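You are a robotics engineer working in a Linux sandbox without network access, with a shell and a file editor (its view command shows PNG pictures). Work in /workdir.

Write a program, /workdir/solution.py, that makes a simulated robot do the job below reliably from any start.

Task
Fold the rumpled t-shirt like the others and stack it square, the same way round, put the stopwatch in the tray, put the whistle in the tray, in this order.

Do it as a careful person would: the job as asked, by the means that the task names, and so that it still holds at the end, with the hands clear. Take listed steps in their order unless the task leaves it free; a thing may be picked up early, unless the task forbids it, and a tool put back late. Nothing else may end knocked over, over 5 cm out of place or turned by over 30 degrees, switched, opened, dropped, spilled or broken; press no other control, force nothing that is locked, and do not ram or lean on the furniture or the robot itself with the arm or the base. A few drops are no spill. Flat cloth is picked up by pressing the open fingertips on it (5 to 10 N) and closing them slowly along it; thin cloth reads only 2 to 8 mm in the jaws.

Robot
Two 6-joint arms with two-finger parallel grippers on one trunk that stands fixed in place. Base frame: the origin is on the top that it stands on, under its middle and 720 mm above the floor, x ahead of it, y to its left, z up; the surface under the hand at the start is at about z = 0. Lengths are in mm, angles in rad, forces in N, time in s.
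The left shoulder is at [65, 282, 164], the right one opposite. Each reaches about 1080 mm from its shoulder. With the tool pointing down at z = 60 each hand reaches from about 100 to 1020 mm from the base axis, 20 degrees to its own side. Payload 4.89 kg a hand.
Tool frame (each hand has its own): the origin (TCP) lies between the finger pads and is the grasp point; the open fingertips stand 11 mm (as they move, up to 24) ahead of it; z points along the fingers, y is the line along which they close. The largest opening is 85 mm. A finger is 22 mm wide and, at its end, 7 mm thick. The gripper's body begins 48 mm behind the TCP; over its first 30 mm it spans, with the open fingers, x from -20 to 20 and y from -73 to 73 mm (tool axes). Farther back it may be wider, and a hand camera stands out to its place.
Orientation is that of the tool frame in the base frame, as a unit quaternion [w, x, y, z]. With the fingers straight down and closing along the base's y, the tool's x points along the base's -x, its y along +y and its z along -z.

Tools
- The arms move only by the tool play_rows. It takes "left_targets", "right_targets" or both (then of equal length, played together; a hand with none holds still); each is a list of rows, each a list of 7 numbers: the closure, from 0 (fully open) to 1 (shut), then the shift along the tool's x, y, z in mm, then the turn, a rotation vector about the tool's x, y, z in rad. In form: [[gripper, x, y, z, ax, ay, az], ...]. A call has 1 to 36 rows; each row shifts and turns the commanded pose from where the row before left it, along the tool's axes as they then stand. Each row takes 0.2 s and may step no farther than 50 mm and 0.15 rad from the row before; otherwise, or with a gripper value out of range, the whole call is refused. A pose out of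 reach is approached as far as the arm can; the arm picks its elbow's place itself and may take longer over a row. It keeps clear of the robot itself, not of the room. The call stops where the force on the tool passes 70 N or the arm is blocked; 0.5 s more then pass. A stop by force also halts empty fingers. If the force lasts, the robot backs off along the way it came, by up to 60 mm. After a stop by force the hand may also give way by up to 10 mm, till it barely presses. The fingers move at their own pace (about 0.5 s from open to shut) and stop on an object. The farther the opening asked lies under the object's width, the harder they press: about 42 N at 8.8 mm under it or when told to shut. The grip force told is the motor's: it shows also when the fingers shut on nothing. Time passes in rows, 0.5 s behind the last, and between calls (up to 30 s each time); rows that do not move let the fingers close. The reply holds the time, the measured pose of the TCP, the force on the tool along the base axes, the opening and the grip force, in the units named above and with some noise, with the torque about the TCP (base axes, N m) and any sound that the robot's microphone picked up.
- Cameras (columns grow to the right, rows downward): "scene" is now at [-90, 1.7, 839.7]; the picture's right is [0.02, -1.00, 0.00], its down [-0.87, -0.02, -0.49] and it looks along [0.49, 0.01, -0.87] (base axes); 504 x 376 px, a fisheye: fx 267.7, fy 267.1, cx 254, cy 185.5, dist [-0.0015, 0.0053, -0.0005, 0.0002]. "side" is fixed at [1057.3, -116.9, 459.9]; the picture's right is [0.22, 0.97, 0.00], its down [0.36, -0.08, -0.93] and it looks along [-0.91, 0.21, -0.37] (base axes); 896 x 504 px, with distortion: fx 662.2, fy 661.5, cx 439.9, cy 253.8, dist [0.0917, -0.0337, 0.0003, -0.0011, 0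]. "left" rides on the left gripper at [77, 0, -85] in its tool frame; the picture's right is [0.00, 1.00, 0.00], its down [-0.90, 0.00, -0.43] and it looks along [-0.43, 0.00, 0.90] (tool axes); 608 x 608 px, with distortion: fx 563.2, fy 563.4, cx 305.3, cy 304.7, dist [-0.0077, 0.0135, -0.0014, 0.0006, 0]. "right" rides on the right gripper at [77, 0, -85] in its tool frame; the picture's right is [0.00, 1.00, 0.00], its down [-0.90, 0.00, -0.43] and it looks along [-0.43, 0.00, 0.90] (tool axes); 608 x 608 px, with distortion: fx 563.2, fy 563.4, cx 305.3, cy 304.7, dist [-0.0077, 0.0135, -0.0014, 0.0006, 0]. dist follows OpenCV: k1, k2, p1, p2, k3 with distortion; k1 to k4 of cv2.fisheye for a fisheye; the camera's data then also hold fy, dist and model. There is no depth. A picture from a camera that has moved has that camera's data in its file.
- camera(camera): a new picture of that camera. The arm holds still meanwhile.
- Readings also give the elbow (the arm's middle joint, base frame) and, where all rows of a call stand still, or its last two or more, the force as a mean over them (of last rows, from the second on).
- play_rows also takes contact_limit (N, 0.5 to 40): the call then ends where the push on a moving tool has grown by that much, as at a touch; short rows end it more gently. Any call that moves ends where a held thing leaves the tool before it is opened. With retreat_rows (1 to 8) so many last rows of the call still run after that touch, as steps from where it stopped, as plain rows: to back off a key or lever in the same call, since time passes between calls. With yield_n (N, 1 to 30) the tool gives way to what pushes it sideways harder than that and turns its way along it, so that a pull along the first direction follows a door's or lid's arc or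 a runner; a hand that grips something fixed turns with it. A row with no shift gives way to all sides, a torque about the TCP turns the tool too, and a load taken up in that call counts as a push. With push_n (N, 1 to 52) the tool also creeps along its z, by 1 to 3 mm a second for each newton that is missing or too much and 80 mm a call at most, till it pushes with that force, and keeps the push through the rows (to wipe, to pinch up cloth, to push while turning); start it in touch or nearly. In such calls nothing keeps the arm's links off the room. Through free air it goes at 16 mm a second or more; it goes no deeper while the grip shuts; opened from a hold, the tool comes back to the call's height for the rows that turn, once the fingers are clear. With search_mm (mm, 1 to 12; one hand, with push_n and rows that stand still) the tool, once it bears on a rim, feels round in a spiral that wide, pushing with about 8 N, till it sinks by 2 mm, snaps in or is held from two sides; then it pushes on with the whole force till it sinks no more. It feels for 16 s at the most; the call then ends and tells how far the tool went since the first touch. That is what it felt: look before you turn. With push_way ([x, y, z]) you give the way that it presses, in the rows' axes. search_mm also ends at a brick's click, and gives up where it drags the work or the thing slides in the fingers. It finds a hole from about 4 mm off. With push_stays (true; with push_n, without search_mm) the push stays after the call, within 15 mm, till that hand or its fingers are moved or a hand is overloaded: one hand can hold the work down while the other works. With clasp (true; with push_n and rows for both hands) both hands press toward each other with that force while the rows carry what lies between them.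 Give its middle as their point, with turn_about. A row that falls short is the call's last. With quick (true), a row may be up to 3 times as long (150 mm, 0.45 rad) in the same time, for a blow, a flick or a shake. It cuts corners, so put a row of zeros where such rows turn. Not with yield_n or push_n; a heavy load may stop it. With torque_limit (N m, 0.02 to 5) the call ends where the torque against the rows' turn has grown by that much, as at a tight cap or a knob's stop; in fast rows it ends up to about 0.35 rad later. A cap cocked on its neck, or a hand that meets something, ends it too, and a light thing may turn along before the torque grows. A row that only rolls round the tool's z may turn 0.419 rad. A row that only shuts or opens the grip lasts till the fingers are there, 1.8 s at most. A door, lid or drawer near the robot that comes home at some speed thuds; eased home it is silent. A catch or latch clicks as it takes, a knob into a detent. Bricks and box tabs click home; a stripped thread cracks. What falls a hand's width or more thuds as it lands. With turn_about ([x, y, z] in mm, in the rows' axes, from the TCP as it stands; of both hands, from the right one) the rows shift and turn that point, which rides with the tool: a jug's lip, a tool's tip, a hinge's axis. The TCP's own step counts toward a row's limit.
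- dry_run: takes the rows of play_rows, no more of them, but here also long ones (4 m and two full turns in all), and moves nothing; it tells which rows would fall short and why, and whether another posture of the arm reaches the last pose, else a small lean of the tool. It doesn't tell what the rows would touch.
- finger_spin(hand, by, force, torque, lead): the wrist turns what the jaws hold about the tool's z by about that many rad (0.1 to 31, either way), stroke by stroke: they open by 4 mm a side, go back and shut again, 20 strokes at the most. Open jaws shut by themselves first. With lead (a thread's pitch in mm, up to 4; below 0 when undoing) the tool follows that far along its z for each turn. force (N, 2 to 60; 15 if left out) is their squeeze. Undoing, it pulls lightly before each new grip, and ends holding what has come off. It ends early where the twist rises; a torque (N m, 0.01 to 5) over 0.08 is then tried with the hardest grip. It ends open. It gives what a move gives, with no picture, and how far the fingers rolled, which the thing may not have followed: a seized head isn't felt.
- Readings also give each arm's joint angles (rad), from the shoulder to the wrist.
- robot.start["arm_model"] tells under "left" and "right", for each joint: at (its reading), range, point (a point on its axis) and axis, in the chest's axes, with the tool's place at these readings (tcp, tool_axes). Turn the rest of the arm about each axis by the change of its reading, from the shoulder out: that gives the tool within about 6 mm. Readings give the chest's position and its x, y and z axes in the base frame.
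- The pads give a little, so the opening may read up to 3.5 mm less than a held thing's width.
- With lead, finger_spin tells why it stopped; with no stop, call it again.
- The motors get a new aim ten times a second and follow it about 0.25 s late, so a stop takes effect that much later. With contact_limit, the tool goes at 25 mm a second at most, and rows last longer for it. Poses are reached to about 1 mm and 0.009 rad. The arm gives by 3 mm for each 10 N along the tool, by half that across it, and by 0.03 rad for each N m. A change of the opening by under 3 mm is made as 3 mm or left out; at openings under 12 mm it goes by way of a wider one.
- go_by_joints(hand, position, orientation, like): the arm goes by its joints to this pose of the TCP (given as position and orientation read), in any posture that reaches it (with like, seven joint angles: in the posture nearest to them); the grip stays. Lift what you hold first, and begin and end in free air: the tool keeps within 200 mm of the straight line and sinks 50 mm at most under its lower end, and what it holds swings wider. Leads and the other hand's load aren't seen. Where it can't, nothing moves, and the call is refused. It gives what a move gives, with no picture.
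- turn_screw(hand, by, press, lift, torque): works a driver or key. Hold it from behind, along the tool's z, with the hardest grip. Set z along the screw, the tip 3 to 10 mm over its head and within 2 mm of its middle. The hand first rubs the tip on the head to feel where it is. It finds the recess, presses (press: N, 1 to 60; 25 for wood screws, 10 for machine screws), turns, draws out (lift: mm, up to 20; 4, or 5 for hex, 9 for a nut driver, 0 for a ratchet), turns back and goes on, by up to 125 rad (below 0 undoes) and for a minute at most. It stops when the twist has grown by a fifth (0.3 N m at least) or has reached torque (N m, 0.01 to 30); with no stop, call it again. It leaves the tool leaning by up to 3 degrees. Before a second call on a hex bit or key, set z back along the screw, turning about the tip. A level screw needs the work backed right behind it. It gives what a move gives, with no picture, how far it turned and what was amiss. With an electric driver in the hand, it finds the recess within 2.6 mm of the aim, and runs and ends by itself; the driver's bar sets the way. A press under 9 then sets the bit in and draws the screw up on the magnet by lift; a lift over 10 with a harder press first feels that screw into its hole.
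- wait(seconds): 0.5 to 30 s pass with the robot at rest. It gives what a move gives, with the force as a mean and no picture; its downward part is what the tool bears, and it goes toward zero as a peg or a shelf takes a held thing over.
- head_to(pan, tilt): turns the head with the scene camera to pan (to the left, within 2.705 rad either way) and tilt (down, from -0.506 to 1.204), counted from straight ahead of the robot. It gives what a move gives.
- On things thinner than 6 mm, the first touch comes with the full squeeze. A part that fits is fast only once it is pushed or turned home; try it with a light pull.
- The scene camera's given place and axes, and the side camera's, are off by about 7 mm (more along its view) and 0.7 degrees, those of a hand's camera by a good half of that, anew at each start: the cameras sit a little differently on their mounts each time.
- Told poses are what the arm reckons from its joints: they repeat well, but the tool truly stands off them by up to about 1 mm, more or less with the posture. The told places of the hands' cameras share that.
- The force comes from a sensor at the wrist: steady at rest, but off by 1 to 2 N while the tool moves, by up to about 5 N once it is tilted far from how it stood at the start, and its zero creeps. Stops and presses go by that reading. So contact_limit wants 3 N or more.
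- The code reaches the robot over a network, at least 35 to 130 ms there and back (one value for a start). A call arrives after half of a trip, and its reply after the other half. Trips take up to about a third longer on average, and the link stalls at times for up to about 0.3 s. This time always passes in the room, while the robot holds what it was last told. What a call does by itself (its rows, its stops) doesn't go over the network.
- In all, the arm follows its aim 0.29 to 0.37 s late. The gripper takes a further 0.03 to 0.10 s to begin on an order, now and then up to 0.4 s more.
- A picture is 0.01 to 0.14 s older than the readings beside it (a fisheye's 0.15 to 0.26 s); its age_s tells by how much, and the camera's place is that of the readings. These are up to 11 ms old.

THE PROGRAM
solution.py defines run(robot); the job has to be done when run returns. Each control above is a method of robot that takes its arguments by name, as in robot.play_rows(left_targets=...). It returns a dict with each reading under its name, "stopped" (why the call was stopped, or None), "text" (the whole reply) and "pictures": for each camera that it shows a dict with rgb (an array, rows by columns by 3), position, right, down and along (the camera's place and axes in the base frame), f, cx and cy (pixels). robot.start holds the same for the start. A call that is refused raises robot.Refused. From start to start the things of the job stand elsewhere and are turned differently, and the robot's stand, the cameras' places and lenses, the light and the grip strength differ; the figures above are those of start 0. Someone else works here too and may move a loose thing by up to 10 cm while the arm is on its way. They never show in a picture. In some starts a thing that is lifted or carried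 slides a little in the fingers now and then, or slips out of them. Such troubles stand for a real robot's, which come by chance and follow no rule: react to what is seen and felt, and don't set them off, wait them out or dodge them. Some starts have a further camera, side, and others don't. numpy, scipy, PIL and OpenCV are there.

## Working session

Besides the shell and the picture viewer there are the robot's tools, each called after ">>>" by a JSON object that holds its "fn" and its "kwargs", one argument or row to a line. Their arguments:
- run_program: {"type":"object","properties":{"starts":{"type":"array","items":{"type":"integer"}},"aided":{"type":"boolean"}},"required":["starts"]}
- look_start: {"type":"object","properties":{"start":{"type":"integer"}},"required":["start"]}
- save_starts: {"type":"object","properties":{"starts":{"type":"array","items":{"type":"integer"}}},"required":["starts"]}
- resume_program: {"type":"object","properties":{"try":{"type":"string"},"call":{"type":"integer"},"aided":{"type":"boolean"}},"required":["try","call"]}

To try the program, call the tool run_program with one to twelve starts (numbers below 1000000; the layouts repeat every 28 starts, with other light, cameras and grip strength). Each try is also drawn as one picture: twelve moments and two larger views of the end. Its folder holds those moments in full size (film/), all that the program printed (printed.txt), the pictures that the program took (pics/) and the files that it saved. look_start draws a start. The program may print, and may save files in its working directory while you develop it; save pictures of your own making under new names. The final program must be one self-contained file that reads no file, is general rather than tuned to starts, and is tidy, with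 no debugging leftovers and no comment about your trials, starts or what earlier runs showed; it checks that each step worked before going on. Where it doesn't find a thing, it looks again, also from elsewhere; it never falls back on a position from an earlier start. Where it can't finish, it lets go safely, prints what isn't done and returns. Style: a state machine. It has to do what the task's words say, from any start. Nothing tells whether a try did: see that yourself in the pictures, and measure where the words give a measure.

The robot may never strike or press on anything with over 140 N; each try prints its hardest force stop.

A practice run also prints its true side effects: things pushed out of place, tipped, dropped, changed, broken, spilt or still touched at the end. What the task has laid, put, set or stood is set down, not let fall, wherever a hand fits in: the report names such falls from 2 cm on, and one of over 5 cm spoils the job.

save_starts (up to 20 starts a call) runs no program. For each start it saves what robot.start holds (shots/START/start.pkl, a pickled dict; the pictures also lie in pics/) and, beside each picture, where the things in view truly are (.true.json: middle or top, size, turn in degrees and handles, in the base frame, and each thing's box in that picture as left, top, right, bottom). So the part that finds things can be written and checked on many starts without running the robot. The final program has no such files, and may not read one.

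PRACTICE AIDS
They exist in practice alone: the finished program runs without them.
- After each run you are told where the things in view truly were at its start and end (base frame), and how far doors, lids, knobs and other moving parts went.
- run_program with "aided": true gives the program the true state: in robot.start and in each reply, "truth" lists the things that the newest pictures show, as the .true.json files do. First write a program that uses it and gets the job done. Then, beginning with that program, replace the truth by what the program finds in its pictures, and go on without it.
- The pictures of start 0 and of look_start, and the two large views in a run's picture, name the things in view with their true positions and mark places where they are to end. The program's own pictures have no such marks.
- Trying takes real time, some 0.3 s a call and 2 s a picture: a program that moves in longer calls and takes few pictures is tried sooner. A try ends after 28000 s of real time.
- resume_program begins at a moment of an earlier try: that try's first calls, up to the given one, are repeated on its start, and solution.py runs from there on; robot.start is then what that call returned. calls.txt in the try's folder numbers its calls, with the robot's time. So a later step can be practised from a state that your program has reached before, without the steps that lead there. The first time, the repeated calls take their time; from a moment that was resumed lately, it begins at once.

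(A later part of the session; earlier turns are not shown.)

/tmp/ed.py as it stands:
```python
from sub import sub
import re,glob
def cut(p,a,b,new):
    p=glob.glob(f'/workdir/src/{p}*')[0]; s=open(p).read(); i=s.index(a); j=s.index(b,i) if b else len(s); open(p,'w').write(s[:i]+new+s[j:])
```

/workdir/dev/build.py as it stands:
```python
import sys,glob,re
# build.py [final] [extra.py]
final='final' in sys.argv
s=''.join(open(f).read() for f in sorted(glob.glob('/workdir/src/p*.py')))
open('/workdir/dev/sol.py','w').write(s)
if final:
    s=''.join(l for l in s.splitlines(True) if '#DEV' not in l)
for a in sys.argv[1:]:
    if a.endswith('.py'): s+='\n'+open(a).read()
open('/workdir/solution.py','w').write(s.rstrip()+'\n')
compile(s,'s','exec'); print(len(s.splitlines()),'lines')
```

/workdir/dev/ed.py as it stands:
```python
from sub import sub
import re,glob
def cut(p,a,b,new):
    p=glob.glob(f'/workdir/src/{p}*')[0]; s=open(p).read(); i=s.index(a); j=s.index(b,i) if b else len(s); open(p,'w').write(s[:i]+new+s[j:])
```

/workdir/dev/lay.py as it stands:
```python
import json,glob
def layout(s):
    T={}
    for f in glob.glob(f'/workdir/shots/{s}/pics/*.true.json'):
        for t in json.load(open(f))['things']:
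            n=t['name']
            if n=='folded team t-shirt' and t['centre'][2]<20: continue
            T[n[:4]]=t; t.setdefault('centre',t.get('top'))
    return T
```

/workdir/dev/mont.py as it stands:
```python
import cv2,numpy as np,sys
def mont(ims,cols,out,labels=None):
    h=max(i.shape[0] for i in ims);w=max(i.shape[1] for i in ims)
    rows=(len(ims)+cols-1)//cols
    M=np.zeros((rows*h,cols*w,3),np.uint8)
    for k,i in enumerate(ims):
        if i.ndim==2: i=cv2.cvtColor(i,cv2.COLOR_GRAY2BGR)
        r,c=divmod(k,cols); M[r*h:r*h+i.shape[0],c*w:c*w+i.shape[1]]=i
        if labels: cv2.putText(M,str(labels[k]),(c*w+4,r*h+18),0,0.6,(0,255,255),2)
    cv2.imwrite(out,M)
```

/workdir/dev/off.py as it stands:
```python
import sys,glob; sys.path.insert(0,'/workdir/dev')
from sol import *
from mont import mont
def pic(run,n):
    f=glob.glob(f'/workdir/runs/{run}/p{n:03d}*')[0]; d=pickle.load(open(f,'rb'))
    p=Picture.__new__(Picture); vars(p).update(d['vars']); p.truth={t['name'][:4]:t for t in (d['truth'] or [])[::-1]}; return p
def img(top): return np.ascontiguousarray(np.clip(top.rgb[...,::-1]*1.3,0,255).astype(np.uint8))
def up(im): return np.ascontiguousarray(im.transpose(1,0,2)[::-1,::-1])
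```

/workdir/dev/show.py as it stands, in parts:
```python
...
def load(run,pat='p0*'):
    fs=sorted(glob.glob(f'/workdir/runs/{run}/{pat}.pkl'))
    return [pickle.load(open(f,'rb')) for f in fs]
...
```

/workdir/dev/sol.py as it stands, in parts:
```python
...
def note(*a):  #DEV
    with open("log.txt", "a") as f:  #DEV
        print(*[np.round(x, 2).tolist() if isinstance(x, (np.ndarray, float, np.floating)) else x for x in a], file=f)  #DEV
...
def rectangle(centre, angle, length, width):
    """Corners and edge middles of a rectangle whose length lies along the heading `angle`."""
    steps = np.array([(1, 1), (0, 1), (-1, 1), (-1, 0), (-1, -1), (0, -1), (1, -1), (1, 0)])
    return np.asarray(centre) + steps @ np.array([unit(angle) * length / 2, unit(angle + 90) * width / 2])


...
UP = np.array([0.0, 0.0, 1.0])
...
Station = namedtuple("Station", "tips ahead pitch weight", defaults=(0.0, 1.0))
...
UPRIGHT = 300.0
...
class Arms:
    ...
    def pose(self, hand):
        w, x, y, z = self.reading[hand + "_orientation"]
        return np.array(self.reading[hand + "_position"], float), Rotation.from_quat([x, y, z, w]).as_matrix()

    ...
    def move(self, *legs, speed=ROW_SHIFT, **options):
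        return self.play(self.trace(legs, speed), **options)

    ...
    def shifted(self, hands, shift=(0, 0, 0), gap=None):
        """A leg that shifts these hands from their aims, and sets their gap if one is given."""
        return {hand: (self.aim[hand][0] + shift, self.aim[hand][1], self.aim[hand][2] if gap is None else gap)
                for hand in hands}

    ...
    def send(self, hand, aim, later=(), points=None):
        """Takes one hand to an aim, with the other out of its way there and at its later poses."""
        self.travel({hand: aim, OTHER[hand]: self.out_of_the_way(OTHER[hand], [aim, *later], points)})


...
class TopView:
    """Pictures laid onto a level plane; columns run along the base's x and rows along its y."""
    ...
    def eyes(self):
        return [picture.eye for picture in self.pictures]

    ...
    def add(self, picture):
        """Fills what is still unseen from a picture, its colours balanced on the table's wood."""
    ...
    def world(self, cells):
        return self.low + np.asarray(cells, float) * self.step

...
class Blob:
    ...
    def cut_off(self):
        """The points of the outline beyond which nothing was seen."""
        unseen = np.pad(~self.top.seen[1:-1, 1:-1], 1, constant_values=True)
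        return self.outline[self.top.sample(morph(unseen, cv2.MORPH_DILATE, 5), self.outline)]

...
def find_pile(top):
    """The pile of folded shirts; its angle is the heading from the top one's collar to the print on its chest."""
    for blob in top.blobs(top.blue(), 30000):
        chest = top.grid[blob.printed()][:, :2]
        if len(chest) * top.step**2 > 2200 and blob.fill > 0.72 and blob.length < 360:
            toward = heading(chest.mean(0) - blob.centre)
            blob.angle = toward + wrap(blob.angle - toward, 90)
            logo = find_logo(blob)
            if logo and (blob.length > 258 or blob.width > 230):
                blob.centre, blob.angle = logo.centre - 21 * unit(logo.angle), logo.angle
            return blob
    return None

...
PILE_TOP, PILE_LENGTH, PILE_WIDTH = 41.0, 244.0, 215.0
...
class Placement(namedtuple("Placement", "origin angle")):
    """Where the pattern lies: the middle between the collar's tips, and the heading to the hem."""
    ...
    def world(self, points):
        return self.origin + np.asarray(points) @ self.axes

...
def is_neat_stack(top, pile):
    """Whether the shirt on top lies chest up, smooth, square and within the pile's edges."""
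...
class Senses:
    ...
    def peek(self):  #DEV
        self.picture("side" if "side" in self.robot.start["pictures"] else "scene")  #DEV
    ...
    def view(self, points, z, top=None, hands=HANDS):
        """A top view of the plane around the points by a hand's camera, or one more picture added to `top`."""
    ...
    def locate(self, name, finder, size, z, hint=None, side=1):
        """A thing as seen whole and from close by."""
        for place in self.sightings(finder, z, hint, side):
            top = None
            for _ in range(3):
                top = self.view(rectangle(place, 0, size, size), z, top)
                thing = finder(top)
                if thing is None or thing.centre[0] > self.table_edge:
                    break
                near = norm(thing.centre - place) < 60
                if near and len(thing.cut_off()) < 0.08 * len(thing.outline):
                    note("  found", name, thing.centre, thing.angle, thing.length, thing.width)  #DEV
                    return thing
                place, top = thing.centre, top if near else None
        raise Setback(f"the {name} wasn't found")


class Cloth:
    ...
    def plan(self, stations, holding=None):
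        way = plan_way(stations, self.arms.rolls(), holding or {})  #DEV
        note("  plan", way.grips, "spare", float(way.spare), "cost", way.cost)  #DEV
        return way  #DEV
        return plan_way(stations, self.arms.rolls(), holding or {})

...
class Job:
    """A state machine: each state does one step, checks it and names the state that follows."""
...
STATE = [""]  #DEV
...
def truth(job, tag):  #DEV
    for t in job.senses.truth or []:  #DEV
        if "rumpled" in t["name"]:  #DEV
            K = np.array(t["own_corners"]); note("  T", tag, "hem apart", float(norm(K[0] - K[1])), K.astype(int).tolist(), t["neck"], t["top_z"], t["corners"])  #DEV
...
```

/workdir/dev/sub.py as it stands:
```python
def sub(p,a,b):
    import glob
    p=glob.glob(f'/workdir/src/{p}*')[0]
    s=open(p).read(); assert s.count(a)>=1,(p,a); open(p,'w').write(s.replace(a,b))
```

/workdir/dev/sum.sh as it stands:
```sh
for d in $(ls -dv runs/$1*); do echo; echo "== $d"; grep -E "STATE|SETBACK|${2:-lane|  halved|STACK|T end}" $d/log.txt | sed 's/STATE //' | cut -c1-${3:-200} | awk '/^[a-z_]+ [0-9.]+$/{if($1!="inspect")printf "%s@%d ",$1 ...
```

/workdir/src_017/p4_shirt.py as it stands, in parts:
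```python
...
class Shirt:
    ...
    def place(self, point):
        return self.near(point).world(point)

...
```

>>> {"fn": "run_program", "kwargs": {
  "starts": [2,16,0,1],
  "aided": true
}}

```text
start 2: the program ran to its end; ended at 244 s after 113 calls; force stops 0; side effects: none; picture: runs/028_start2/film.png
truly, at the start (base frame, mm): rumpled team t-shirt middle [207.0, 187.0, 26.0], its own corners (two of the hem, then the upper outer ends) [[160.0, 150.0, 6.0], [173.0, 202.0, 2.0], [225.0, 157.0, 1.0], [166.0, 327.0, 7.0]], the middle of its top edge [235.0, 234.0, 2.0], 20% lying open; stopwatch middle [253.0, -133.0, 10.0], turned -4.0 degrees; match tray top [304.0, -290.0, 4.0], turned -92.0 degrees; whistle middle [301.0, -439.0, 9.0], turned -87.0 degrees; leaflet middle [727.0, 50.0, 133.0], turned 90.0 degrees
truly, at the end (base frame, mm): rumpled team t-shirt middle [53.0, -191.0, 53.0], its own corners (two of the hem, then the upper outer ends) [[173.0, -147.0, 43.0], [177.0, -213.0, 47.0], [56.0, -155.0, 43.0], [93.0, -227.0, 51.0]], the middle of its top edge [170.0, -199.0, 49.0], 28% lying open; stopwatch middle [302.0, -256.0, 14.0], turned -2.0 degrees; match tray top [304.0, -290.0, 4.0], turned -92.0 degrees; whistle middle [322.0, -336.0, 13.0], turned -73.0 degrees; tray middle [304.0, -290.0, 15.0], turned -92.0 degrees; leaflet middle [727.0, 50.0, 133.0], turned 90.0 degrees

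start 16: the program ran to its end; ended at 153 s after 93 calls; force stops 0; side effects: none; picture: runs/028_start16/film.png
truly, at the start (base frame, mm): rumpled team t-shirt middle [279.0, 210.0, 26.0], its own corners (two of the hem, then the upper outer ends) [[222.0, 196.0, 6.0], [255.0, 238.0, 2.0], [284.0, 176.0, 1.0], [300.0, 355.0, 7.0]], the middle of its top edge [325.0, 242.0, 2.0], 20% lying open; stopwatch middle [384.0, -50.0, 10.0], turned 116.0 degrees; match tray top [369.0, -330.0, 4.0], turned 172.0 degrees; whistle middle [419.0, -178.0, 9.0], turned -115.0 degrees; tray middle [369.0, -330.0, 15.0], turned 172.0 degrees; leaflet middle [777.0, 100.0, 133.0], turned 90.0 degrees
truly, at the end (base frame, mm): rumpled team t-shirt middle [279.0, 210.0, 26.0], its own corners (two of the hem, then the upper outer ends) [[222.0, 196.0, 6.0], [255.0, 238.0, 2.0], [284.0, 176.0, 1.0], [300.0, 355.0, 7.0]], the middle of its top edge [325.0, 242.0, 2.0], 20% lying open; stopwatch middle [384.0, -50.0, 10.0], turned 116.0 degrees; match tray top [369.0, -330.0, 4.0], turned 172.0 degrees; whistle middle [419.0, -178.0, 9.0], turned -115.0 degrees; tray middle [369.0, -330.0, 15.0], turned 172.0 degrees; leaflet middle [777.0, 100.0, 133.0], turned 90.0 degrees; folded team t-shirt middle [80.0, -204.0, 31.0], turned -86.0 degrees; folded team t-shirt middle [91.0, -197.0, 10.0], turned -89.0 degrees
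Setback in survey: the pile wasn't found
Setback in survey: the pile wasn't found
Setback in survey: the pile wasn't found
Not done: the t-shirt isn't neatly on its pile
Not done: the stopwatch isn't in the tray
Not done: the whistle isn't in the tray

start 0: the program ran to its end; ended at 225 s after 105 calls; force stops 0; side effects: none; picture: runs/028_start0/film.png
truly, at the start (base frame, mm): rumpled team t-shirt middle [376.0, -319.0, 26.0], its own corners (two of the hem, then the upper outer ends) [[434.0, -306.0, 6.0], [400.0, -348.0, 2.0], [372.0, -285.0, 1.0], [353.0, -464.0, 7.0]], the middle of its top edge [330.0, -350.0, 2.0], 21% lying open; stopwatch middle [206.0, 53.0, 10.0], turned 140.0 degrees; match tray top [214.0, 258.0, 4.0], turned -89.0 degrees; whistle middle [421.0, 385.0, 9.0], turned -13.0 degrees; folded team t-shirt middle [493.0, 163.0, 31.0], turned 107.0 degrees; folded team t-shirt middle [484.0, 150.0, 10.0], turned 104.0 degrees; tray middle [214.0, 258.0, 15.0], turned -89.0 degrees
truly, at the end (base frame, mm): rumpled team t-shirt middle [500.0, 166.0, 52.0], its own corners (two of the hem, then the upper outer ends) [[400.0, 90.0, 43.0], [375.0, 178.0, 43.0], [497.0, 136.0, 50.0], [454.0, 195.0, 42.0]], the middle of its top edge [386.0, 126.0, 48.0], 29% lying open; stopwatch middle [214.0, 228.0, 14.0], turned -180.0 degrees; match tray top [214.0, 258.0, 4.0], turned -90.0 degrees; whistle middle [220.0, 292.0, 13.0], turned -51.0 degrees; folded team t-shirt middle [493.0, 163.0, 31.0], turned 107.0 degrees; folded team t-shirt middle [484.0, 150.0, 10.0], turned 104.0 degrees; tray middle [214.0, 258.0, 15.0], turned -90.0 degrees

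start 1: the program ran to its end; ended at 217 s after 106 calls; force stops 0; side effects: none; picture: runs/028_start1/film.png
truly, at the start (base frame, mm): rumpled team t-shirt middle [348.0, -226.0, 26.0], its own corners (two of the hem, then the upper outer ends) [[407.0, -215.0, 6.0], [371.0, -255.0, 2.0], [345.0, -191.0, 1.0], [319.0, -369.0, 7.0]], the middle of its top edge [301.0, -255.0, 2.0], 20% lying open; stopwatch middle [106.0, -36.0, 10.0], turned -33.0 degrees; match tray top [220.0, 288.0, 4.0], turned 127.0 degrees; whistle middle [433.0, 413.0, 9.0], turned 94.0 degrees; folded team t-shirt middle [493.0, 157.0, 31.0], turned 91.0 degrees; folded team t-shirt middle [484.0, 152.0, 10.0], turned 89.0 degrees
truly, at the end (base frame, mm): rumpled team t-shirt middle [504.0, 153.0, 54.0], its own corners (two of the hem, then the upper outer ends) [[389.0, 110.0, 43.0], [402.0, 160.0, 43.0], [486.0, 116.0, 43.0], [475.0, 182.0, 50.0]], the middle of its top edge [380.0, 157.0, 46.0], 28% lying open; stopwatch middle [204.0, 310.0, 14.0], turned -142.0 degrees; match tray top [220.0, 288.0, 4.0], turned 127.0 degrees; whistle middle [243.0, 252.0, 13.0], turned -58.0 degrees; folded team t-shirt middle [493.0, 157.0, 31.0], turned 91.0 degrees; folded team t-shirt middle [484.0, 152.0, 10.0], turned 89.0 degrees; tray middle [220.0, 288.0, 15.0], turned 127.0 degrees
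```

```bash
cd /workdir; ls runs | tail -4; sh dev/sum.sh 028 'lane|  halved|STACK|spread ' 170; python3 dev/m.py 028; python3 dev/st.py 028
```

```text
028_start0
028_start1
028_start16
028_start2

== runs/028_start0
survey@0   lane -269.0 edge 684.0 {}
hang_out@5 spread@69   spread top [[559.04, -530.69, 0.0], [325.21, -231.99, 0.0]] from 218.05 ahead 180
halve@105   halved [24.0, 8.0, 18.0, 4.0, 21.0] [259.0, 259.0, 259.0, 259.0, 260.0] turn 0.26 -0.02 creases 0.01
stack@127 check_stack@158   STACK [-126.89, -113.36] [130.67, 111.7] logo [20.41, -4.84] -0.71 fill 0.9 creases 0.0
look_over@161 pick_up@169 set_down@181 look_over@188 pick_up@198 set_down@209 look_over@217 
== runs/028_start1
survey@0   lane -250.0 edge 699.0 {}
hang_out@7 spread@55   spread top [[565.96, -525.74, 0.0], [323.21, -241.21, 0.0]] from 220.47 ahead 180
halve@89   halved [20.0, 4.0, 18.0, 4.0, 20.0] [257.0, 259.0, 261.0, 259.0, 257.0] turn 0.52 -0.48 creases 0.03
stack@116 check_stack@149   STACK [-119.97, -106.83] [130.24, 99.24] logo [20.26, 1.68] 0.63 fill 0.92 creases 0.01
look_over@154 pick_up@160 set_down@170 look_over@179 pick_up@187 set_down@198 look_over@208 
== runs/028_start2
survey@0   lane 199.0 edge 597.0 {}
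hang_out@10 spread@64   spread top [[265.38, 476.39, 0.0], [509.24, 186.07, 0.0]] from 40.03 ahead 0
halve@96   halved [16.0, 3.0, 10.0, 8.0, 7.0] [249.0, 252.0, 251.0, 249.0, 250.0] turn 3.38 3.4 creases 0.02
stack@123 check_stack@179   STACK [-123.97, -107.72] [126.94, 104.33] logo [24.37, 0.95] -8.0 fill 0.82 creases 0.01
look_over@189 pick_up@199 set_down@211 look_over@218 pick_up@222 set_down@232 look_over@239 
== runs/028_start16
survey@0 SETBACK the pile wasn't found
survey@52 SETBACK the pile wasn't found
survey@100 SETBACK the pile wasn't found
/028_start0 ['1'] corners [[-112, -106], [-108, 108], [119, -99], [126, 100]] neck [-113, -4] hem [[-110, -43], [-108, 49]] mid [8, 1] z 77.0 est [1, -1] -0.6 {}
/028_start1 ['-1'] corners [[-113, -98], [-101, 100], [119, -101], [122, 82]] neck [-113, 2] hem [[-105, -45], [-91, 5]] mid [11, -4] z 94.0 est [-1, 0] 0.0 {}
/028_start2 ['-1'] corners [[-114, -101], [-114, 98], [116, -101], [129, 77]] neck [-106, 8] hem [[-111, -44], [-112, 22]] mid [11, -4] z 87.0 est [-2, 0] -0.1 {}
/028_start16 no stack
```

View /workdir/v/a.png

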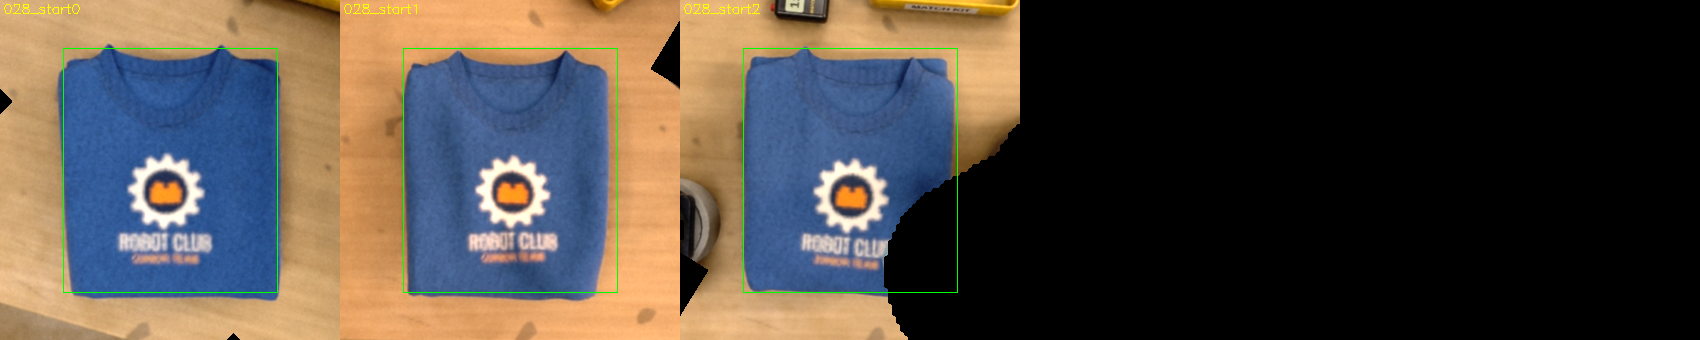

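```bash
cd /workdir && cat dev/v.py; cat dev/st.py; ls runs/028_start16 | head -30; grep -v "^  rows" runs/028_start16/log.txt | head -20
```

```text
"""v.py RUNPREFIX PATTERN [H] [starts]: montage of dev pictures, one row a start (wrapped)"""
import sys,glob,os,pickle,cv2,numpy as np
sys.path.insert(0,'/workdir/dev')
from mont import mont
run,pat=sys.argv[1:3]; H=int(sys.argv[3]) if len(sys.argv)>3 else 300
only=sys.argv[4].split(',') if len(sys.argv)>4 else None
ims=[]
for d in sorted(glob.glob(f'/workdir/runs/{run}*'),key=lambda x:(x[:17],int(x.split('start')[1]))):
    st=d.split('start')[1]
    if only and st not in only: continue
    fs=sorted({f for p in pat.split(',') for f in glob.glob(d+'/'+p)},key=lambda f:os.path.basename(f)[1:])
    for f in fs:
        if f.endswith('pkl'):
            im=pickle.load(open(f,'rb'))['vars']['rgb'][...,::-1]
            if im.shape[1]>800: im=im[:,int(os.environ.get('X0',0)):int(os.environ.get('X1',700))]
            im=np.clip(im*(125/max(60,im.mean()*1.15)),0,255).astype(np.uint8)
        else: im=cv2.imread(f)
        im=np.ascontiguousarray(cv2.resize(im,(int(im.shape[1]*H/im.shape[0]),H),interpolation=cv2.INTER_AREA))
        cv2.putText(im,st+' '+os.path.basename(f)[1:-4][:14],(3,13),0,0.45,(0,255,255),1); ims.append(im)
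rows=[[]]
for im in ims:
    if sum(i.shape[1] for i in rows[-1])+im.shape[1]>int(os.environ.get('W',1800)): rows.append([])
    rows[-1].append(im)
mont([np.hstack(x) for x in rows],1,'/workdir/v/a.png'); print(len(ims))
"""st.py RUNPREFIX: final stacks, top view aligned on the pile + side crop"""
import sys,glob,re,os; sys.path.insert(0,'/workdir/dev')
from off import *
ims=[]
for d in sorted(sum([glob.glob(f'/workdir/runs/{r}*') for r in sys.argv[1].split(',')],[]),key=lambda x:(x[:17],int(x.split('start')[1]))):
    log=open(d+'/log.txt').read()
    m=re.findall(r'found pile \[(.*?), (.*?)\] (\S+)',log)
    if not m: continue
    x,y,a=map(float,m[-1]); fr=Placement(np.array([x,y]),a)
    for f in sorted(glob.glob(d+'/p*check_stack*pkl')):
        p=pic(os.path.basename(d),int(os.path.basename(f)[1:4]))
        if 'side' in f or 'scene' in f:
            if 'scene' in f or len(sys.argv)<3: continue
            px,_=p.project(at_height(rectangle(fr.origin,a,270,250),50)); c=(px.min(0)+px.max(0))/2; w=int(np.ptp(px[:,0]))
            im=cv2.resize(cv2.getRectSubPix(np.ascontiguousarray(p.rgb[...,::-1]),(w,w),tuple(map(float,c))),(340,340))
        else:
            top=TopView((-170,-170),(170,170),1.0,0); top.grid=at_height(fr.world(top.grid[...,:2]),59); top.add(p)
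            im=img(top); cv2.rectangle(im,(170-122,170-107),(170+122,170+107),(0,255,0)); im=np.ascontiguousarray(im.transpose(1,0,2))
        cv2.putText(im,os.path.basename(d),(3,13),0,0.45,(0,255,255),1); ims.append(im)
mont(ims,5 if len(sys.argv)<3 else 4,'/workdir/v/a.png')
calls.txt
film
film.png
log.txt
p001_survey_scene.pkl
p002_survey_left.pkl
p003_survey_left.pkl
p004_survey_left.pkl
p005_survey_scene.pkl
p006_survey_left.pkl
p007_survey_left.pkl
p008_survey_left.pkl
p009_survey_right.pkl
p010_survey_left.pkl
p011_survey_left.pkl
p012_survey_left.pkl
p013_survey_right.pkl
p014_survey_left.pkl
p015_survey_left.pkl
p016_survey_right.pkl
p017_survey_right.pkl
p018_survey_scene.pkl
p019_survey_left.pkl
p020_survey_left.pkl
p021_survey_left.pkl
p022_survey_scene.pkl
p023_survey_left.pkl
p024_survey_left.pkl
p025_survey_left.pkl
p026_survey_right.pkl
STATE survey 0.0
  picture 1 scene
  picture 2 left
  picture 3 left
  picture 4 left
  picture 5 scene
  picture 6 left
  picture 7 left
  picture 8 left
  picture 9 right
  picture 10 left
  picture 11 left
  picture 12 left
  routes [-98.0, -118.0, 10.0] 18
  picture 13 right
  picture 14 left
  picture 15 left
  picture 16 right
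  picture 17 right
SETBACK the pile wasn't found
```

```bash
cd /workdir && python3 dev/v.py 028 'p00[1-4]*,p013*' 340 16; cat dev/off.py; cat > dev/t1.py <<'E'
import sys; sys.path.insert(0,'/workdir/dev')
from off import *
top=TopView((-300,-600),(450,200),2.0,30)
for k in (2,3,4):
    top.add(pic('028_start16',k)); b=find_pile(top); print(top.eyes[-1], b and (b.centre,b.angle,b.length,b.width,len(b.cut_off())/len(b.outline)))
E
python3 dev/t1.py
```

```text
5
import sys,glob; sys.path.insert(0,'/workdir/dev')
from sol import *
from mont import mont
def pic(run,n):
    f=glob.glob(f'/workdir/runs/{run}/p{n:03d}*')[0]; d=pickle.load(open(f,'rb'))
    p=Picture.__new__(Picture); vars(p).update(d['vars']); p.truth={t['name'][:4]:t for t in (d['truth'] or [])[::-1]}; return p
def img(top): return np.ascontiguousarray(np.clip(top.rgb[...,::-1]*1.3,0,255).astype(np.uint8))
def up(im): return np.ascontiguousarray(im.transpose(1,0,2)[::-1,::-1])
[ 149.7 -115.   503.8] (array([  73.96277618, -203.62265015]), 181.54815781116486, np.float64(236.13072204589844), np.float64(212.95001220703125), 0.23056994818652848)
[  24.6 -116.3  504.2] (array([  73.96277618, -203.62265015]), -178.45184218883514, np.float64(236.13072204589844), np.float64(212.95001220703125), 0.22815533980582525)
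[  74.2 -202.8  442.8] (array([  74.11325836, -207.15194702]), 183.01278734207153, np.float64(237.98915100097656), np.float64(215.809326171875), 0.15815085158150852)
```

View /workdir/v/a.png

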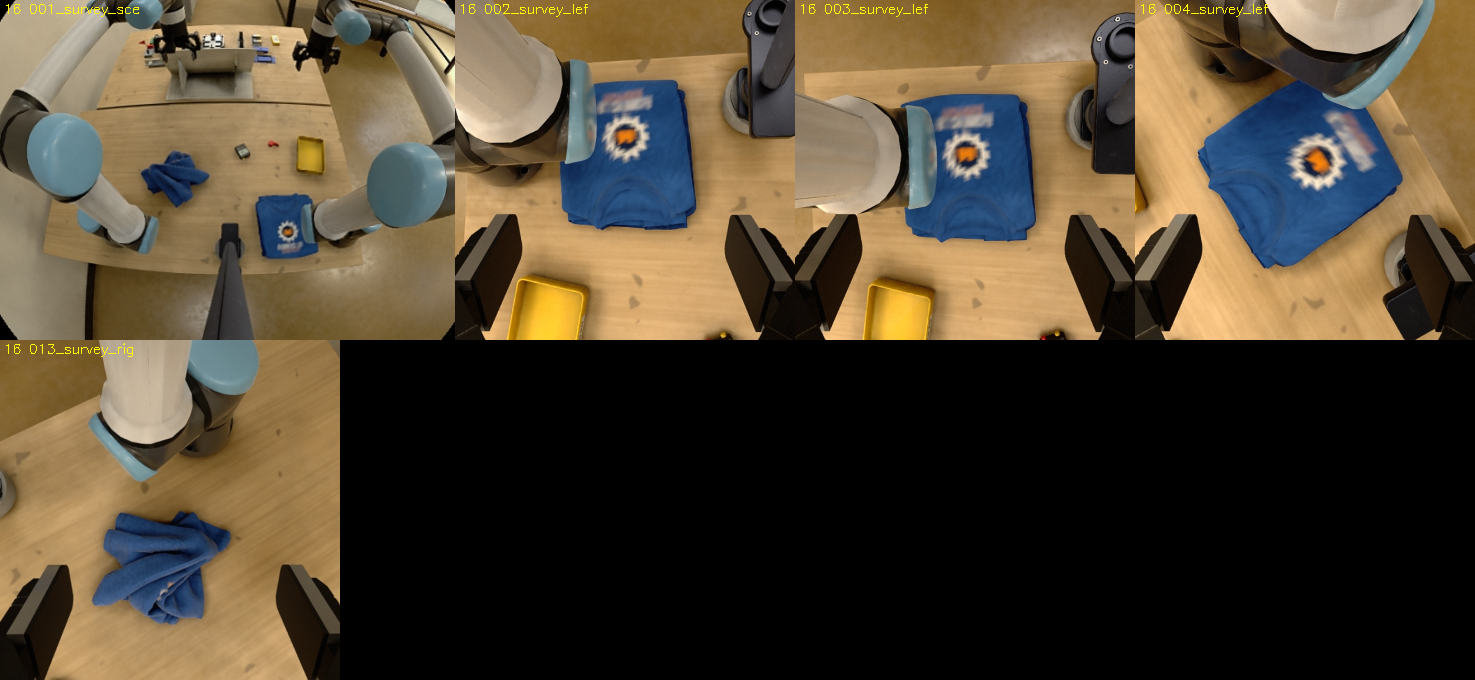

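```bash
cd /workdir && PYTHONPATH=dev:$PYTHONPATH python3 - <<'E'
from ed import *
sub('p5','''            for _ in range(3):
                top = self.view(rectangle(place, 0, size, size), z, top)''','''            for hidden_share in (0.08, 0.25, 0.4):
                top = self.view(rectangle(place, 0, size, size), z, top)''')
sub('p5','< 0.08 * len(thing.outline)','< hidden_share * len(thing.outline)')
sub('p3','if logo and (blob.length > 258 or blob.width > 230):','if logo and not (222 < blob.length < 258 and 200 < blob.width < 230):')
E
python3 dev/st.py 028 side; ls runs/028_start1/film; cat dev/m.py; python3 - <<'E'
import pickle,glob
d=pickle.load(open(glob.glob('/workdir/runs/028_start1/p*check_stack*')[0],'rb'))
for t in d['truth']: print(t)
E
```

```text
00_0s.png
01_5s.png
02_25s.png
03_43s.png
04_69s.png
05_86s.png
06_103s.png
07_127s.png
08_154s.png
09_168s.png
10_186s.png
11_217s.png
"""m.py RUN[,RUN]: true stack measures in the true pile frame"""
import sys,glob,re,pickle,numpy as np,math
sys.path.insert(0,'/workdir/dev')
from lay import layout
from sol import Placement,wrap
for run in sys.argv[1].split(','):
  for d in sorted(glob.glob(f'/workdir/runs/{run}_*'),key=lambda x:int(x.split('start')[1])):
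    fs=sorted(glob.glob(d+'/p*check_stack_*t.pkl'))
    if not fs: print(d[-12:],'no stack'); continue
    T=pickle.load(open(fs[-1],'rb'))['truth']
    if not T: continue
    r=[t for t in T if 'rumpled' in t['name']][0]
    L=layout(int(d.split('start')[1])%28).get('fold')
    ps=[t for t in T if 'folded' in t['name'] and t['centre'][2]>20] or [L]
    p=ps[0]
    if p is None: print('no pile'); continue
    key=[k for k in p if 'turn' in k or 'yaw' in k][0]
    F=Placement(np.array(p['centre'][:2]),p[key]-90)
    f=lambda a:np.round(F.pattern(np.array(a)[...,:2])).astype(int).tolist()
    log=open(d+'/log.txt').read()
    side=re.findall(r'stack from.*side (\S+)',log)
    C=sorted(f(r['corners']),key=lambda c:(c[0]>0,c[1]>0))
    est=re.findall(r'found pile \[(\S+), (\S+)\] (\S+)',log)[-1]
    print(d[-11:],side[-1:],'corners',C,'neck',f(r['neck']),'hem',f(r['own_corners'][:2]),'mid',f(r['centre']),'z',r['top_z'],'est',f([float(est[0]),float(est[1])]),round(wrap(float(est[2])-F.angle),1),re.findall(r'\{.*\}',log)[0])
{'name': 'rumpled team t-shirt', 'centre': [504.0, 153.0, 54.0], 'corners': [[614.0, 58.0, 68.0], [614.0, 241.0, 65.0], [390.0, 255.0, 50.0], [382.0, 57.0, 57.0]], 'top_z': 94.0, 'own_corners': [[389.0, 110.0, 43.0], [402.0, 160.0, 43.0], [486.0, 116.0, 43.0], [475.0, 182.0, 50.0]], 'lies_open': 0.28, 'neck': [380.0, 157.0, 46.0]}
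{'name': 'stopwatch', 'centre': [106.0, -36.0, 10.0], 'size': [46.0, 64.0, 20.0], 'yaw': -33.0, 'tilt': 0, 'foot_top_z': [0.0, 20.0]}
{'name': 'match tray', 'top': [220.0, 288.0, 4.0], 'size': [154.0, 109.0], 'yaw': 127.0}
{'name': 'whistle', 'centre': [433.0, 413.0, 9.0], 'size': [45.0, 22.0, 18.0], 'yaw': 94.0, 'tilt': 0, 'foot_top_z': [0.0, 18.0]}
{'name': 'folded team t-shirt', 'centre': [493.0, 157.0, 31.0], 'size': [215.0, 244.0, 21.0], 'yaw': 91.0, 'tilt': 0, 'foot_top_z': [21.0, 41.0]}
{'name': 'folded team t-shirt', 'centre': [484.0, 152.0, 10.0], 'size': [215.0, 244.0, 21.0], 'yaw': 89.0, 'tilt': 0, 'foot_top_z': [-2.0, 22.0]}
```

View /workdir/runs/028_start1/film.png

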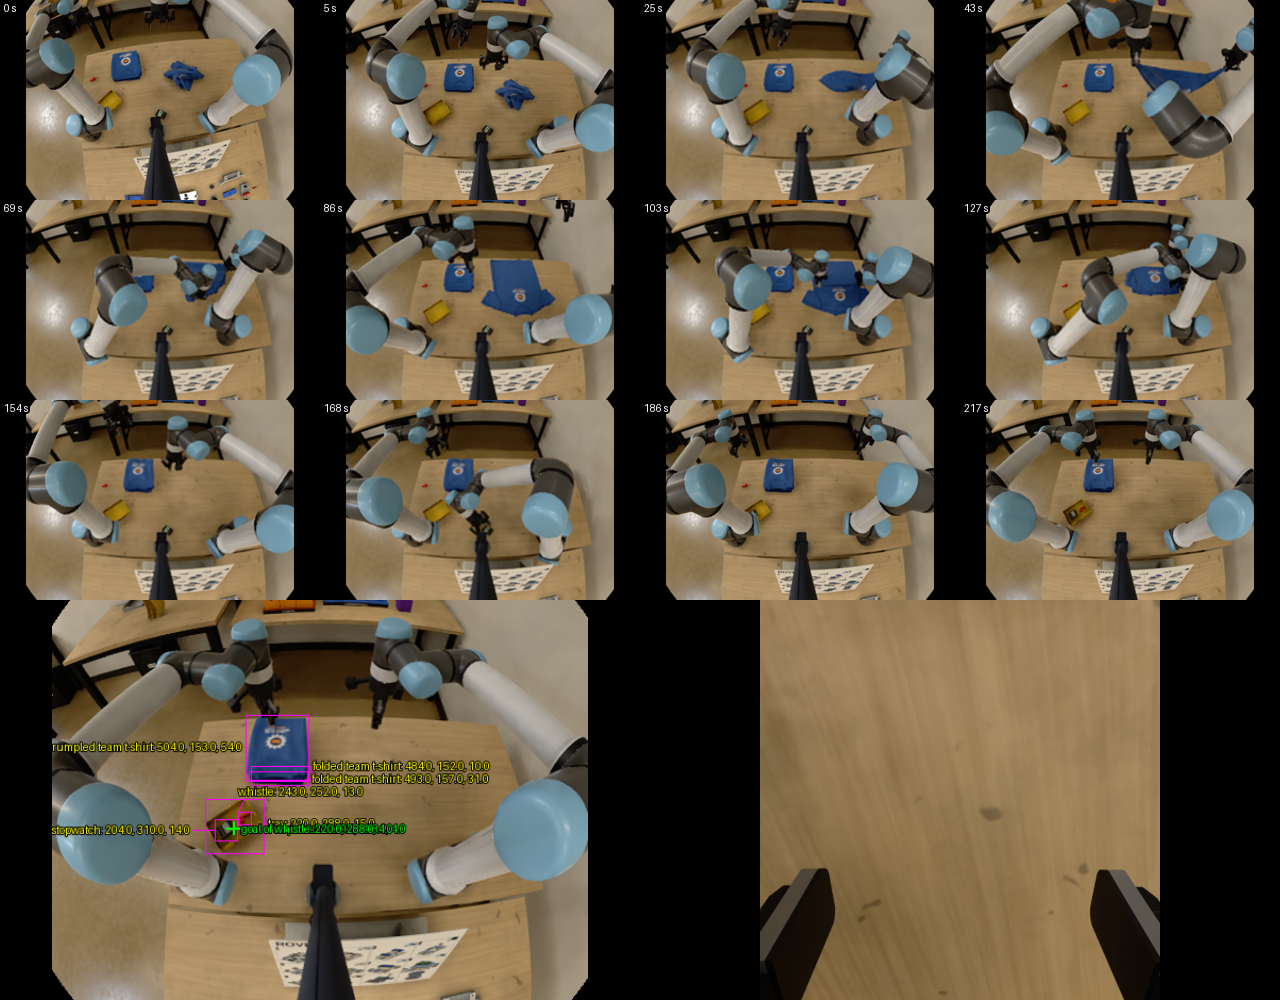

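```bash
cd /workdir && python3 dev/m.py 023,024 | sed 's/corners.*mid/ mid/' ; python3 dev/st.py 028,024 side
```

```text
/023_start1 []  mid [16, 0] z 84.0 est [-1, 0] 0.1 {'drag': 15, 'fold': 106, 'j': 16}
s/023_start4 no stack
s/023_start7 no stack
/023_start8 []  mid [14, 4] z 83.0 est [-3, 4] 0.5 {'drag': 0, 'fold': 106, 'j': 16}
/023_start12 no stack
/023_start21 no stack
/024_start0 []  mid [7, 1] z 77.0 est [1, -1] -0.6 {}
/024_start3 []  mid [18, -3] z 82.0 est [3, 1] -0.9 {}
/024_start7 []  mid [18, -5] z 82.0 est [-5, -3] -0.6 {}
024_start12 []  mid [4, 7] z 82.0 est [0, 2] -0.2 {}
024_start21 []  mid [17, -2] z 80.0 est [4, -2] -0.4 {}
024_start26 []  mid [6, 10] z 82.0 est [-2, 6] -0.4 {}
```

View /workdir/v/a.png

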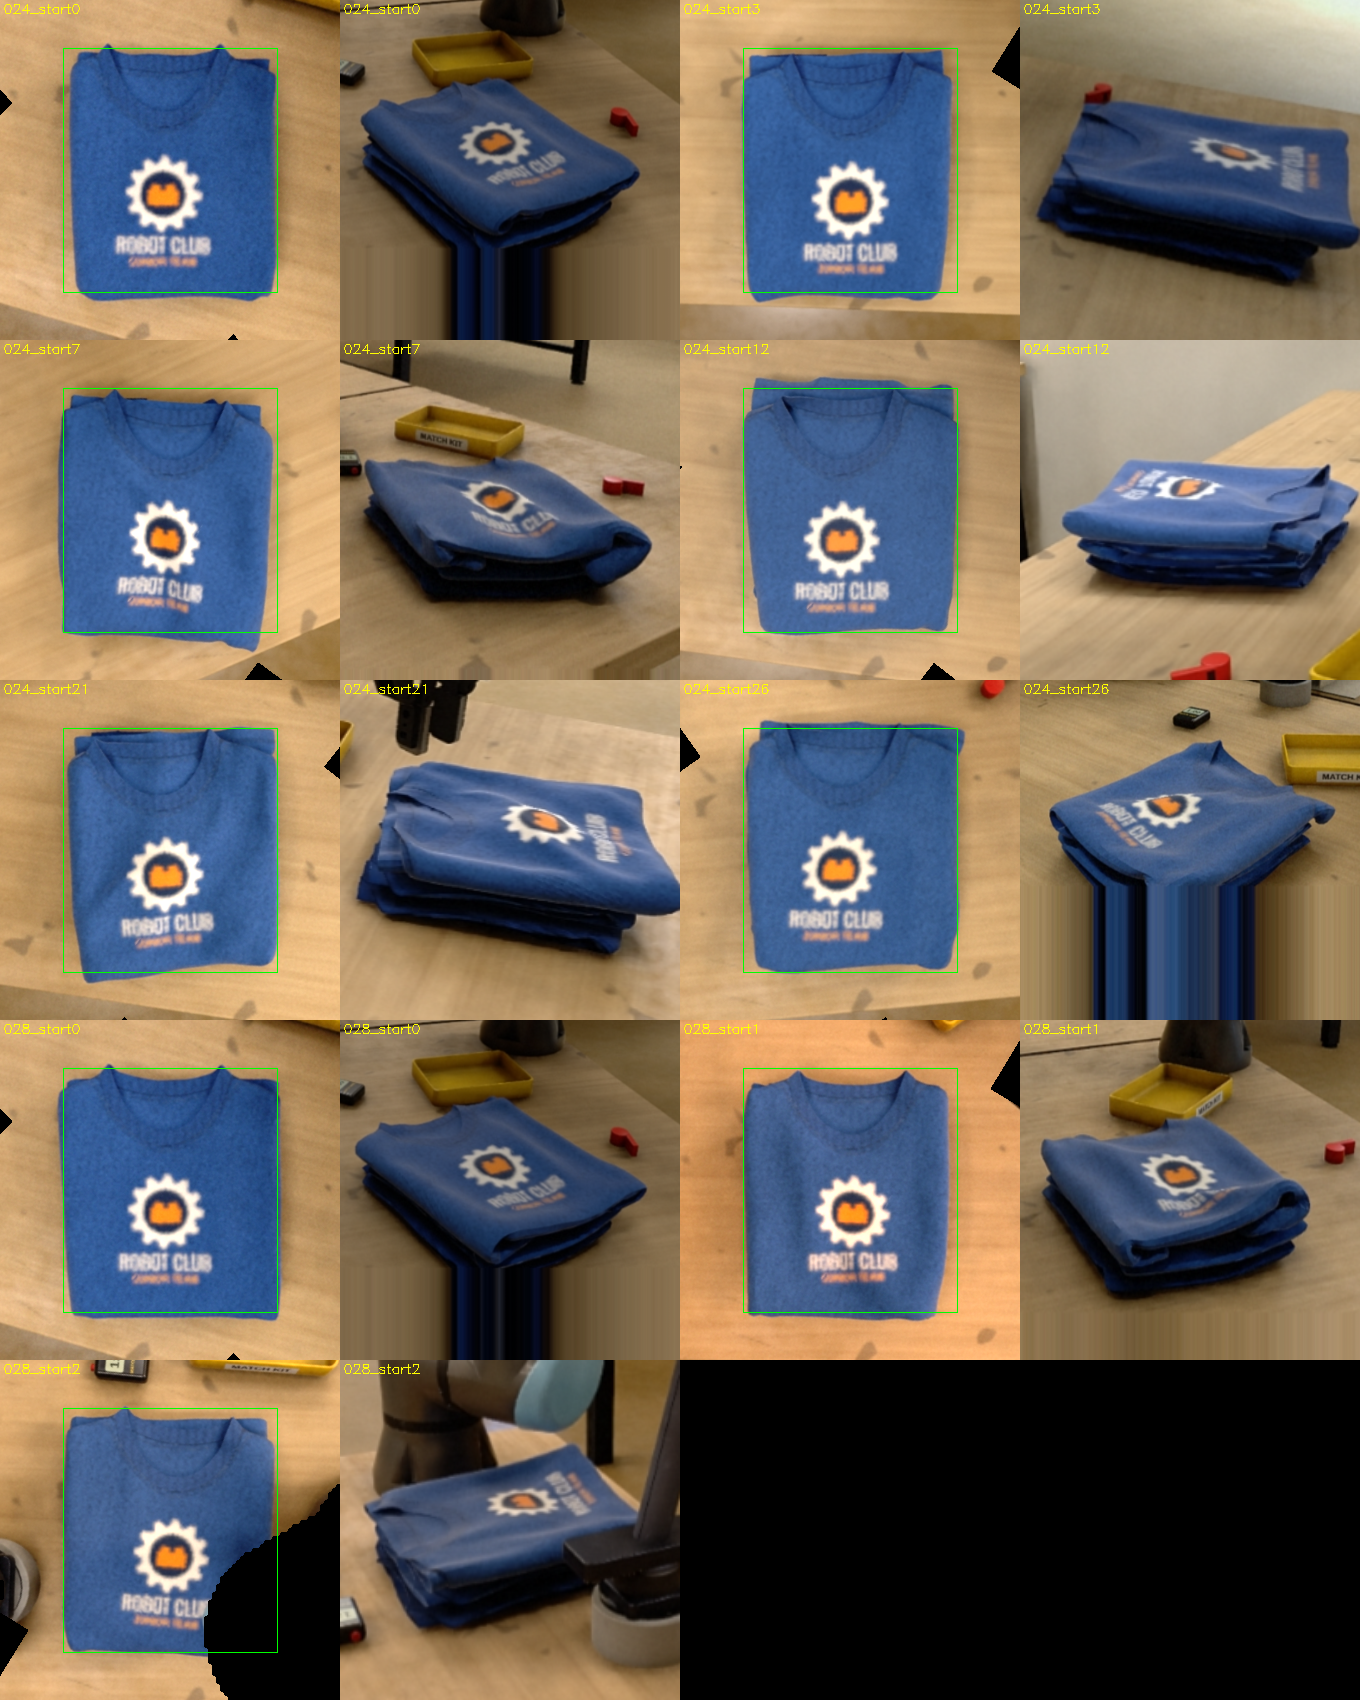

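```bash
cd /workdir && grep -n "" runs/028_start1/calls.txt | sed -n '58,72p' | cut -c1-140; grep -A16 "STATE stack" runs/028_start1/log.txt | cut -c1-200; cat dev/shirt.py
cat > dev/pat.py <<'E'
def run(robot):
    job = Job(robot); arms, senses = job.arms, job.senses
    senses.table_edge = 699
    frame = Placement(np.array([492.0, 157.0]), 1.0)
    def look(tag):
        STATE[0] = "check_stack"
        top = senses.view(rectangle(frame.origin, frame.angle, 360, 340), PILE_TOP + 18)
        truth(job, tag); senses.peek(); is_neat_stack(top, frame)
    note("found pile [492.0, 157.0] 1.0")
    look("before")
    for force, spots in ((8, [(95, -75), (95, 75)]), (25, [(105, -85), (105, 85), (50, -88), (50, 88)])):
        for spot in spots:
            st = Station([(*frame.world(spot), PILE_TOP + 8)], frame.angle, 0, UPRIGHT)
            way = job.cloth.plan([st]); (hand, (place, fr)), = way.poses[0].items()
            arms.send(hand, (place + 70 * UP, fr, 10))
            arms.move({hand: (place - 8 * UP, fr)}, contact_limit=force)
            arms.reading = robot.wait(seconds=1.5)
            note("pressed", arms.force(hand), arms.pose(hand)[0][2] - place[2])
            arms.move(arms.shifted([hand], 80 * UP))
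        look(f"after{force}")
E
python3 dev/build.py dev/pat.py
```

```text
58:58 126.9 s play_rows
59:59 128.5 s play_rows
60:60 136.4 s play_rows
61:61 141.3 s play_rows
62:62 141.4 s camera
63:63 144.6 s play_rows
64:64 147.9 s play_rows
65:65 149.6 s play_rows
66:66 154.1 s play_rows
67:67 154.2 s camera
68:68 154.7 s camera
69:69 154.8 s camera
70:70 157.6 s play_rows
71:71 157.7 s camera
72:72 158.2 s camera
STATE stack 116.3
  rows 5 t 119.4 | l [477.0, 126.0, 335.0] [0.4, 0.7, 0.5] 85.3 | r [462.0, -217.0, 444.0] [0.1, 0.6, 0.5] 85.0
  picture 15 left
  found pile [491.79, 156.96] 1.02 233.82 208.0
  plan (('right', 1), ('left', 1)) spare 20.49 cost 7.61
  plan (('right', 0), ('left', 0)) spare 15.11 cost 6.65
  stack from [[568.03, -359.11, 0.0], [375.43, -359.78, 0.0]] side -1
  routes [-13.0, 3.0] 17
  rows 17 t 126.9 | l [375.0, -361.0, 82.0] [0.1, -0.1, 0.6] 41.8 | r [572.0, -359.0, 85.0] [0.2, 0.0, 0.6] 42.5
  rows 4 t 128.5 | l [375.0, -361.0, 26.0] [-1.1, 0.6, 6.9] 42.1 | r [573.0, -359.0, 27.0] [-0.8, -0.2, 8.3] 42.8
  rows 8 t 136.4 | l [376.0, -361.0, 29.0] [0.7, 0.5, 4.8] 7.2 | r [573.0, -359.0, 30.0] [-0.1, -0.3, 1.3] 7.9
  rows 21 t 141.3 | l [395.0, 85.0, 450.0] [1.2, -0.1, 0.1] 6.5 | r [596.0, 83.0, 450.0] [-1.0, -0.4, -0.5] 7.9
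  picture 16 side
  T hang hem apart 231.97 [[386, 73, 377], [407, 70, 146], [487, 113, 68], [479, 49, 291]] [379.0, 87.0, 334.0] 445.0 [[605.0, 51.0, 394.0], [602.0, 147.0, 170.0], [364.0, 91.0, 391.0], [384.0, 69.0, 
  rows 12 t 144.6 | l [392.0, 268.0, 297.0] [0.1, 0.5, -0.6] 6.5 | r [593.0, 267.0, 297.0] [-0.6, -0.5, -0.2] 7.9
  rows 13 t 147.9 | l [396.0, 52.0, 83.0] [1.6, 0.7, 0.8] 6.5 | r [597.0, 56.0, 82.0] [-0.3, -0.2, -0.6] 7.9
  rows 4 t 149.6 | l [396.0, 22.0, 147.0] [0.4, 0.5, 0.5] 26.3 | r [598.0, 26.0, 145.0] [0.8, -0.7, -1.1] 25.9
def run(robot):
    job=Job(robot); job.look_over=lambda:"done"; job.run()
1633 lines
```

>>> {"fn": "resume_program", "kwargs": {
  "try": "028_start1",
  "call": 66,
  "aided": true
}}

```text
start 1: the program ran to its end; ended at 216 s after 33 calls; force stops 0; side effects: none; picture: runs/029_start1/film.png
truly, at the start (base frame, mm): rumpled team t-shirt middle [348.0, -226.0, 26.0], its own corners (two of the hem, then the upper outer ends) [[407.0, -215.0, 6.0], [371.0, -255.0, 2.0], [345.0, -191.0, 1.0], [319.0, -369.0, 7.0]], the middle of its top edge [301.0, -255.0, 2.0], 20% lying open; stopwatch middle [106.0, -36.0, 10.0], turned -33.0 degrees; match tray top [220.0, 288.0, 4.0], turned 127.0 degrees; whistle middle [433.0, 413.0, 9.0], turned 94.0 degrees; folded team t-shirt middle [493.0, 157.0, 31.0], turned 91.0 degrees; folded team t-shirt middle [484.0, 152.0, 10.0], turned 89.0 degrees
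truly, at the end (base frame, mm): rumpled team t-shirt middle [506.0, 153.0, 52.0], its own corners (two of the hem, then the upper outer ends) [[391.0, 109.0, 43.0], [403.0, 160.0, 43.0], [487.0, 116.0, 43.0], [475.0, 183.0, 50.0]], the middle of its top edge [383.0, 157.0, 46.0], 28% lying open; stopwatch middle [106.0, -36.0, 10.0], turned -33.0 degrees; match tray top [220.0, 288.0, 4.0], turned 127.0 degrees; whistle middle [433.0, 413.0, 9.0], turned 94.0 degrees; folded team t-shirt middle [493.0, 157.0, 31.0], turned 91.0 degrees; folded team t-shirt middle [484.0, 152.0, 10.0], turned 89.0 degrees
```

```bash
cd /workdir; grep -E "pressed|  T |STACK" runs/029*/log.txt | sed 's/hem apart.*\]\] \[\(.*\)\] \([0-9.]*\) \[\[/z \2 [[/' | cut -c1-200; python3 dev/st.py 029 side
```

```text
  T before z 94.0 [[614.0, 58.0, 68.0], [614.0, 241.0, 65.0], [390.0, 255.0, 50.0], [382.0, 57.0, 57.0]]
  STACK [-119.88, -106.87] [130.24, 99.17] logo [20.33, 1.76] 0.11 fill 0.92 creases 0.0
pressed [0.7, 0.8, 3.4] 1.77
pressed [0.1, 1.0, 3.6] 2.17
  T after8 z 76.0 [[615.0, 56.0, 63.0], [615.0, 245.0, 58.0], [391.0, 256.0, 50.0], [386.0, 53.0, 48.0]]
  STACK [-119.85, -104.94] [129.72, 101.3] logo [20.39, 5.3] -0.61 fill 0.92 creases 0.01
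pressed [-0.4, -0.5, 17.9] -0.73
pressed [-1.0, 1.1, 20.0] -1.13
pressed [-1.7, 1.2, 19.4] -0.53
pressed [-1.6, 1.1, 20.1] -0.73
  T after25 z 75.0 [[615.0, 55.0, 59.0], [615.0, 246.0, 56.0], [392.0, 256.0, 51.0], [388.0, 53.0, 48.0]]
  STACK [-117.96, -106.56] [129.93, 101.3] logo [22.16, 5.5] 0.29 fill 0.92 creases 0.0
```

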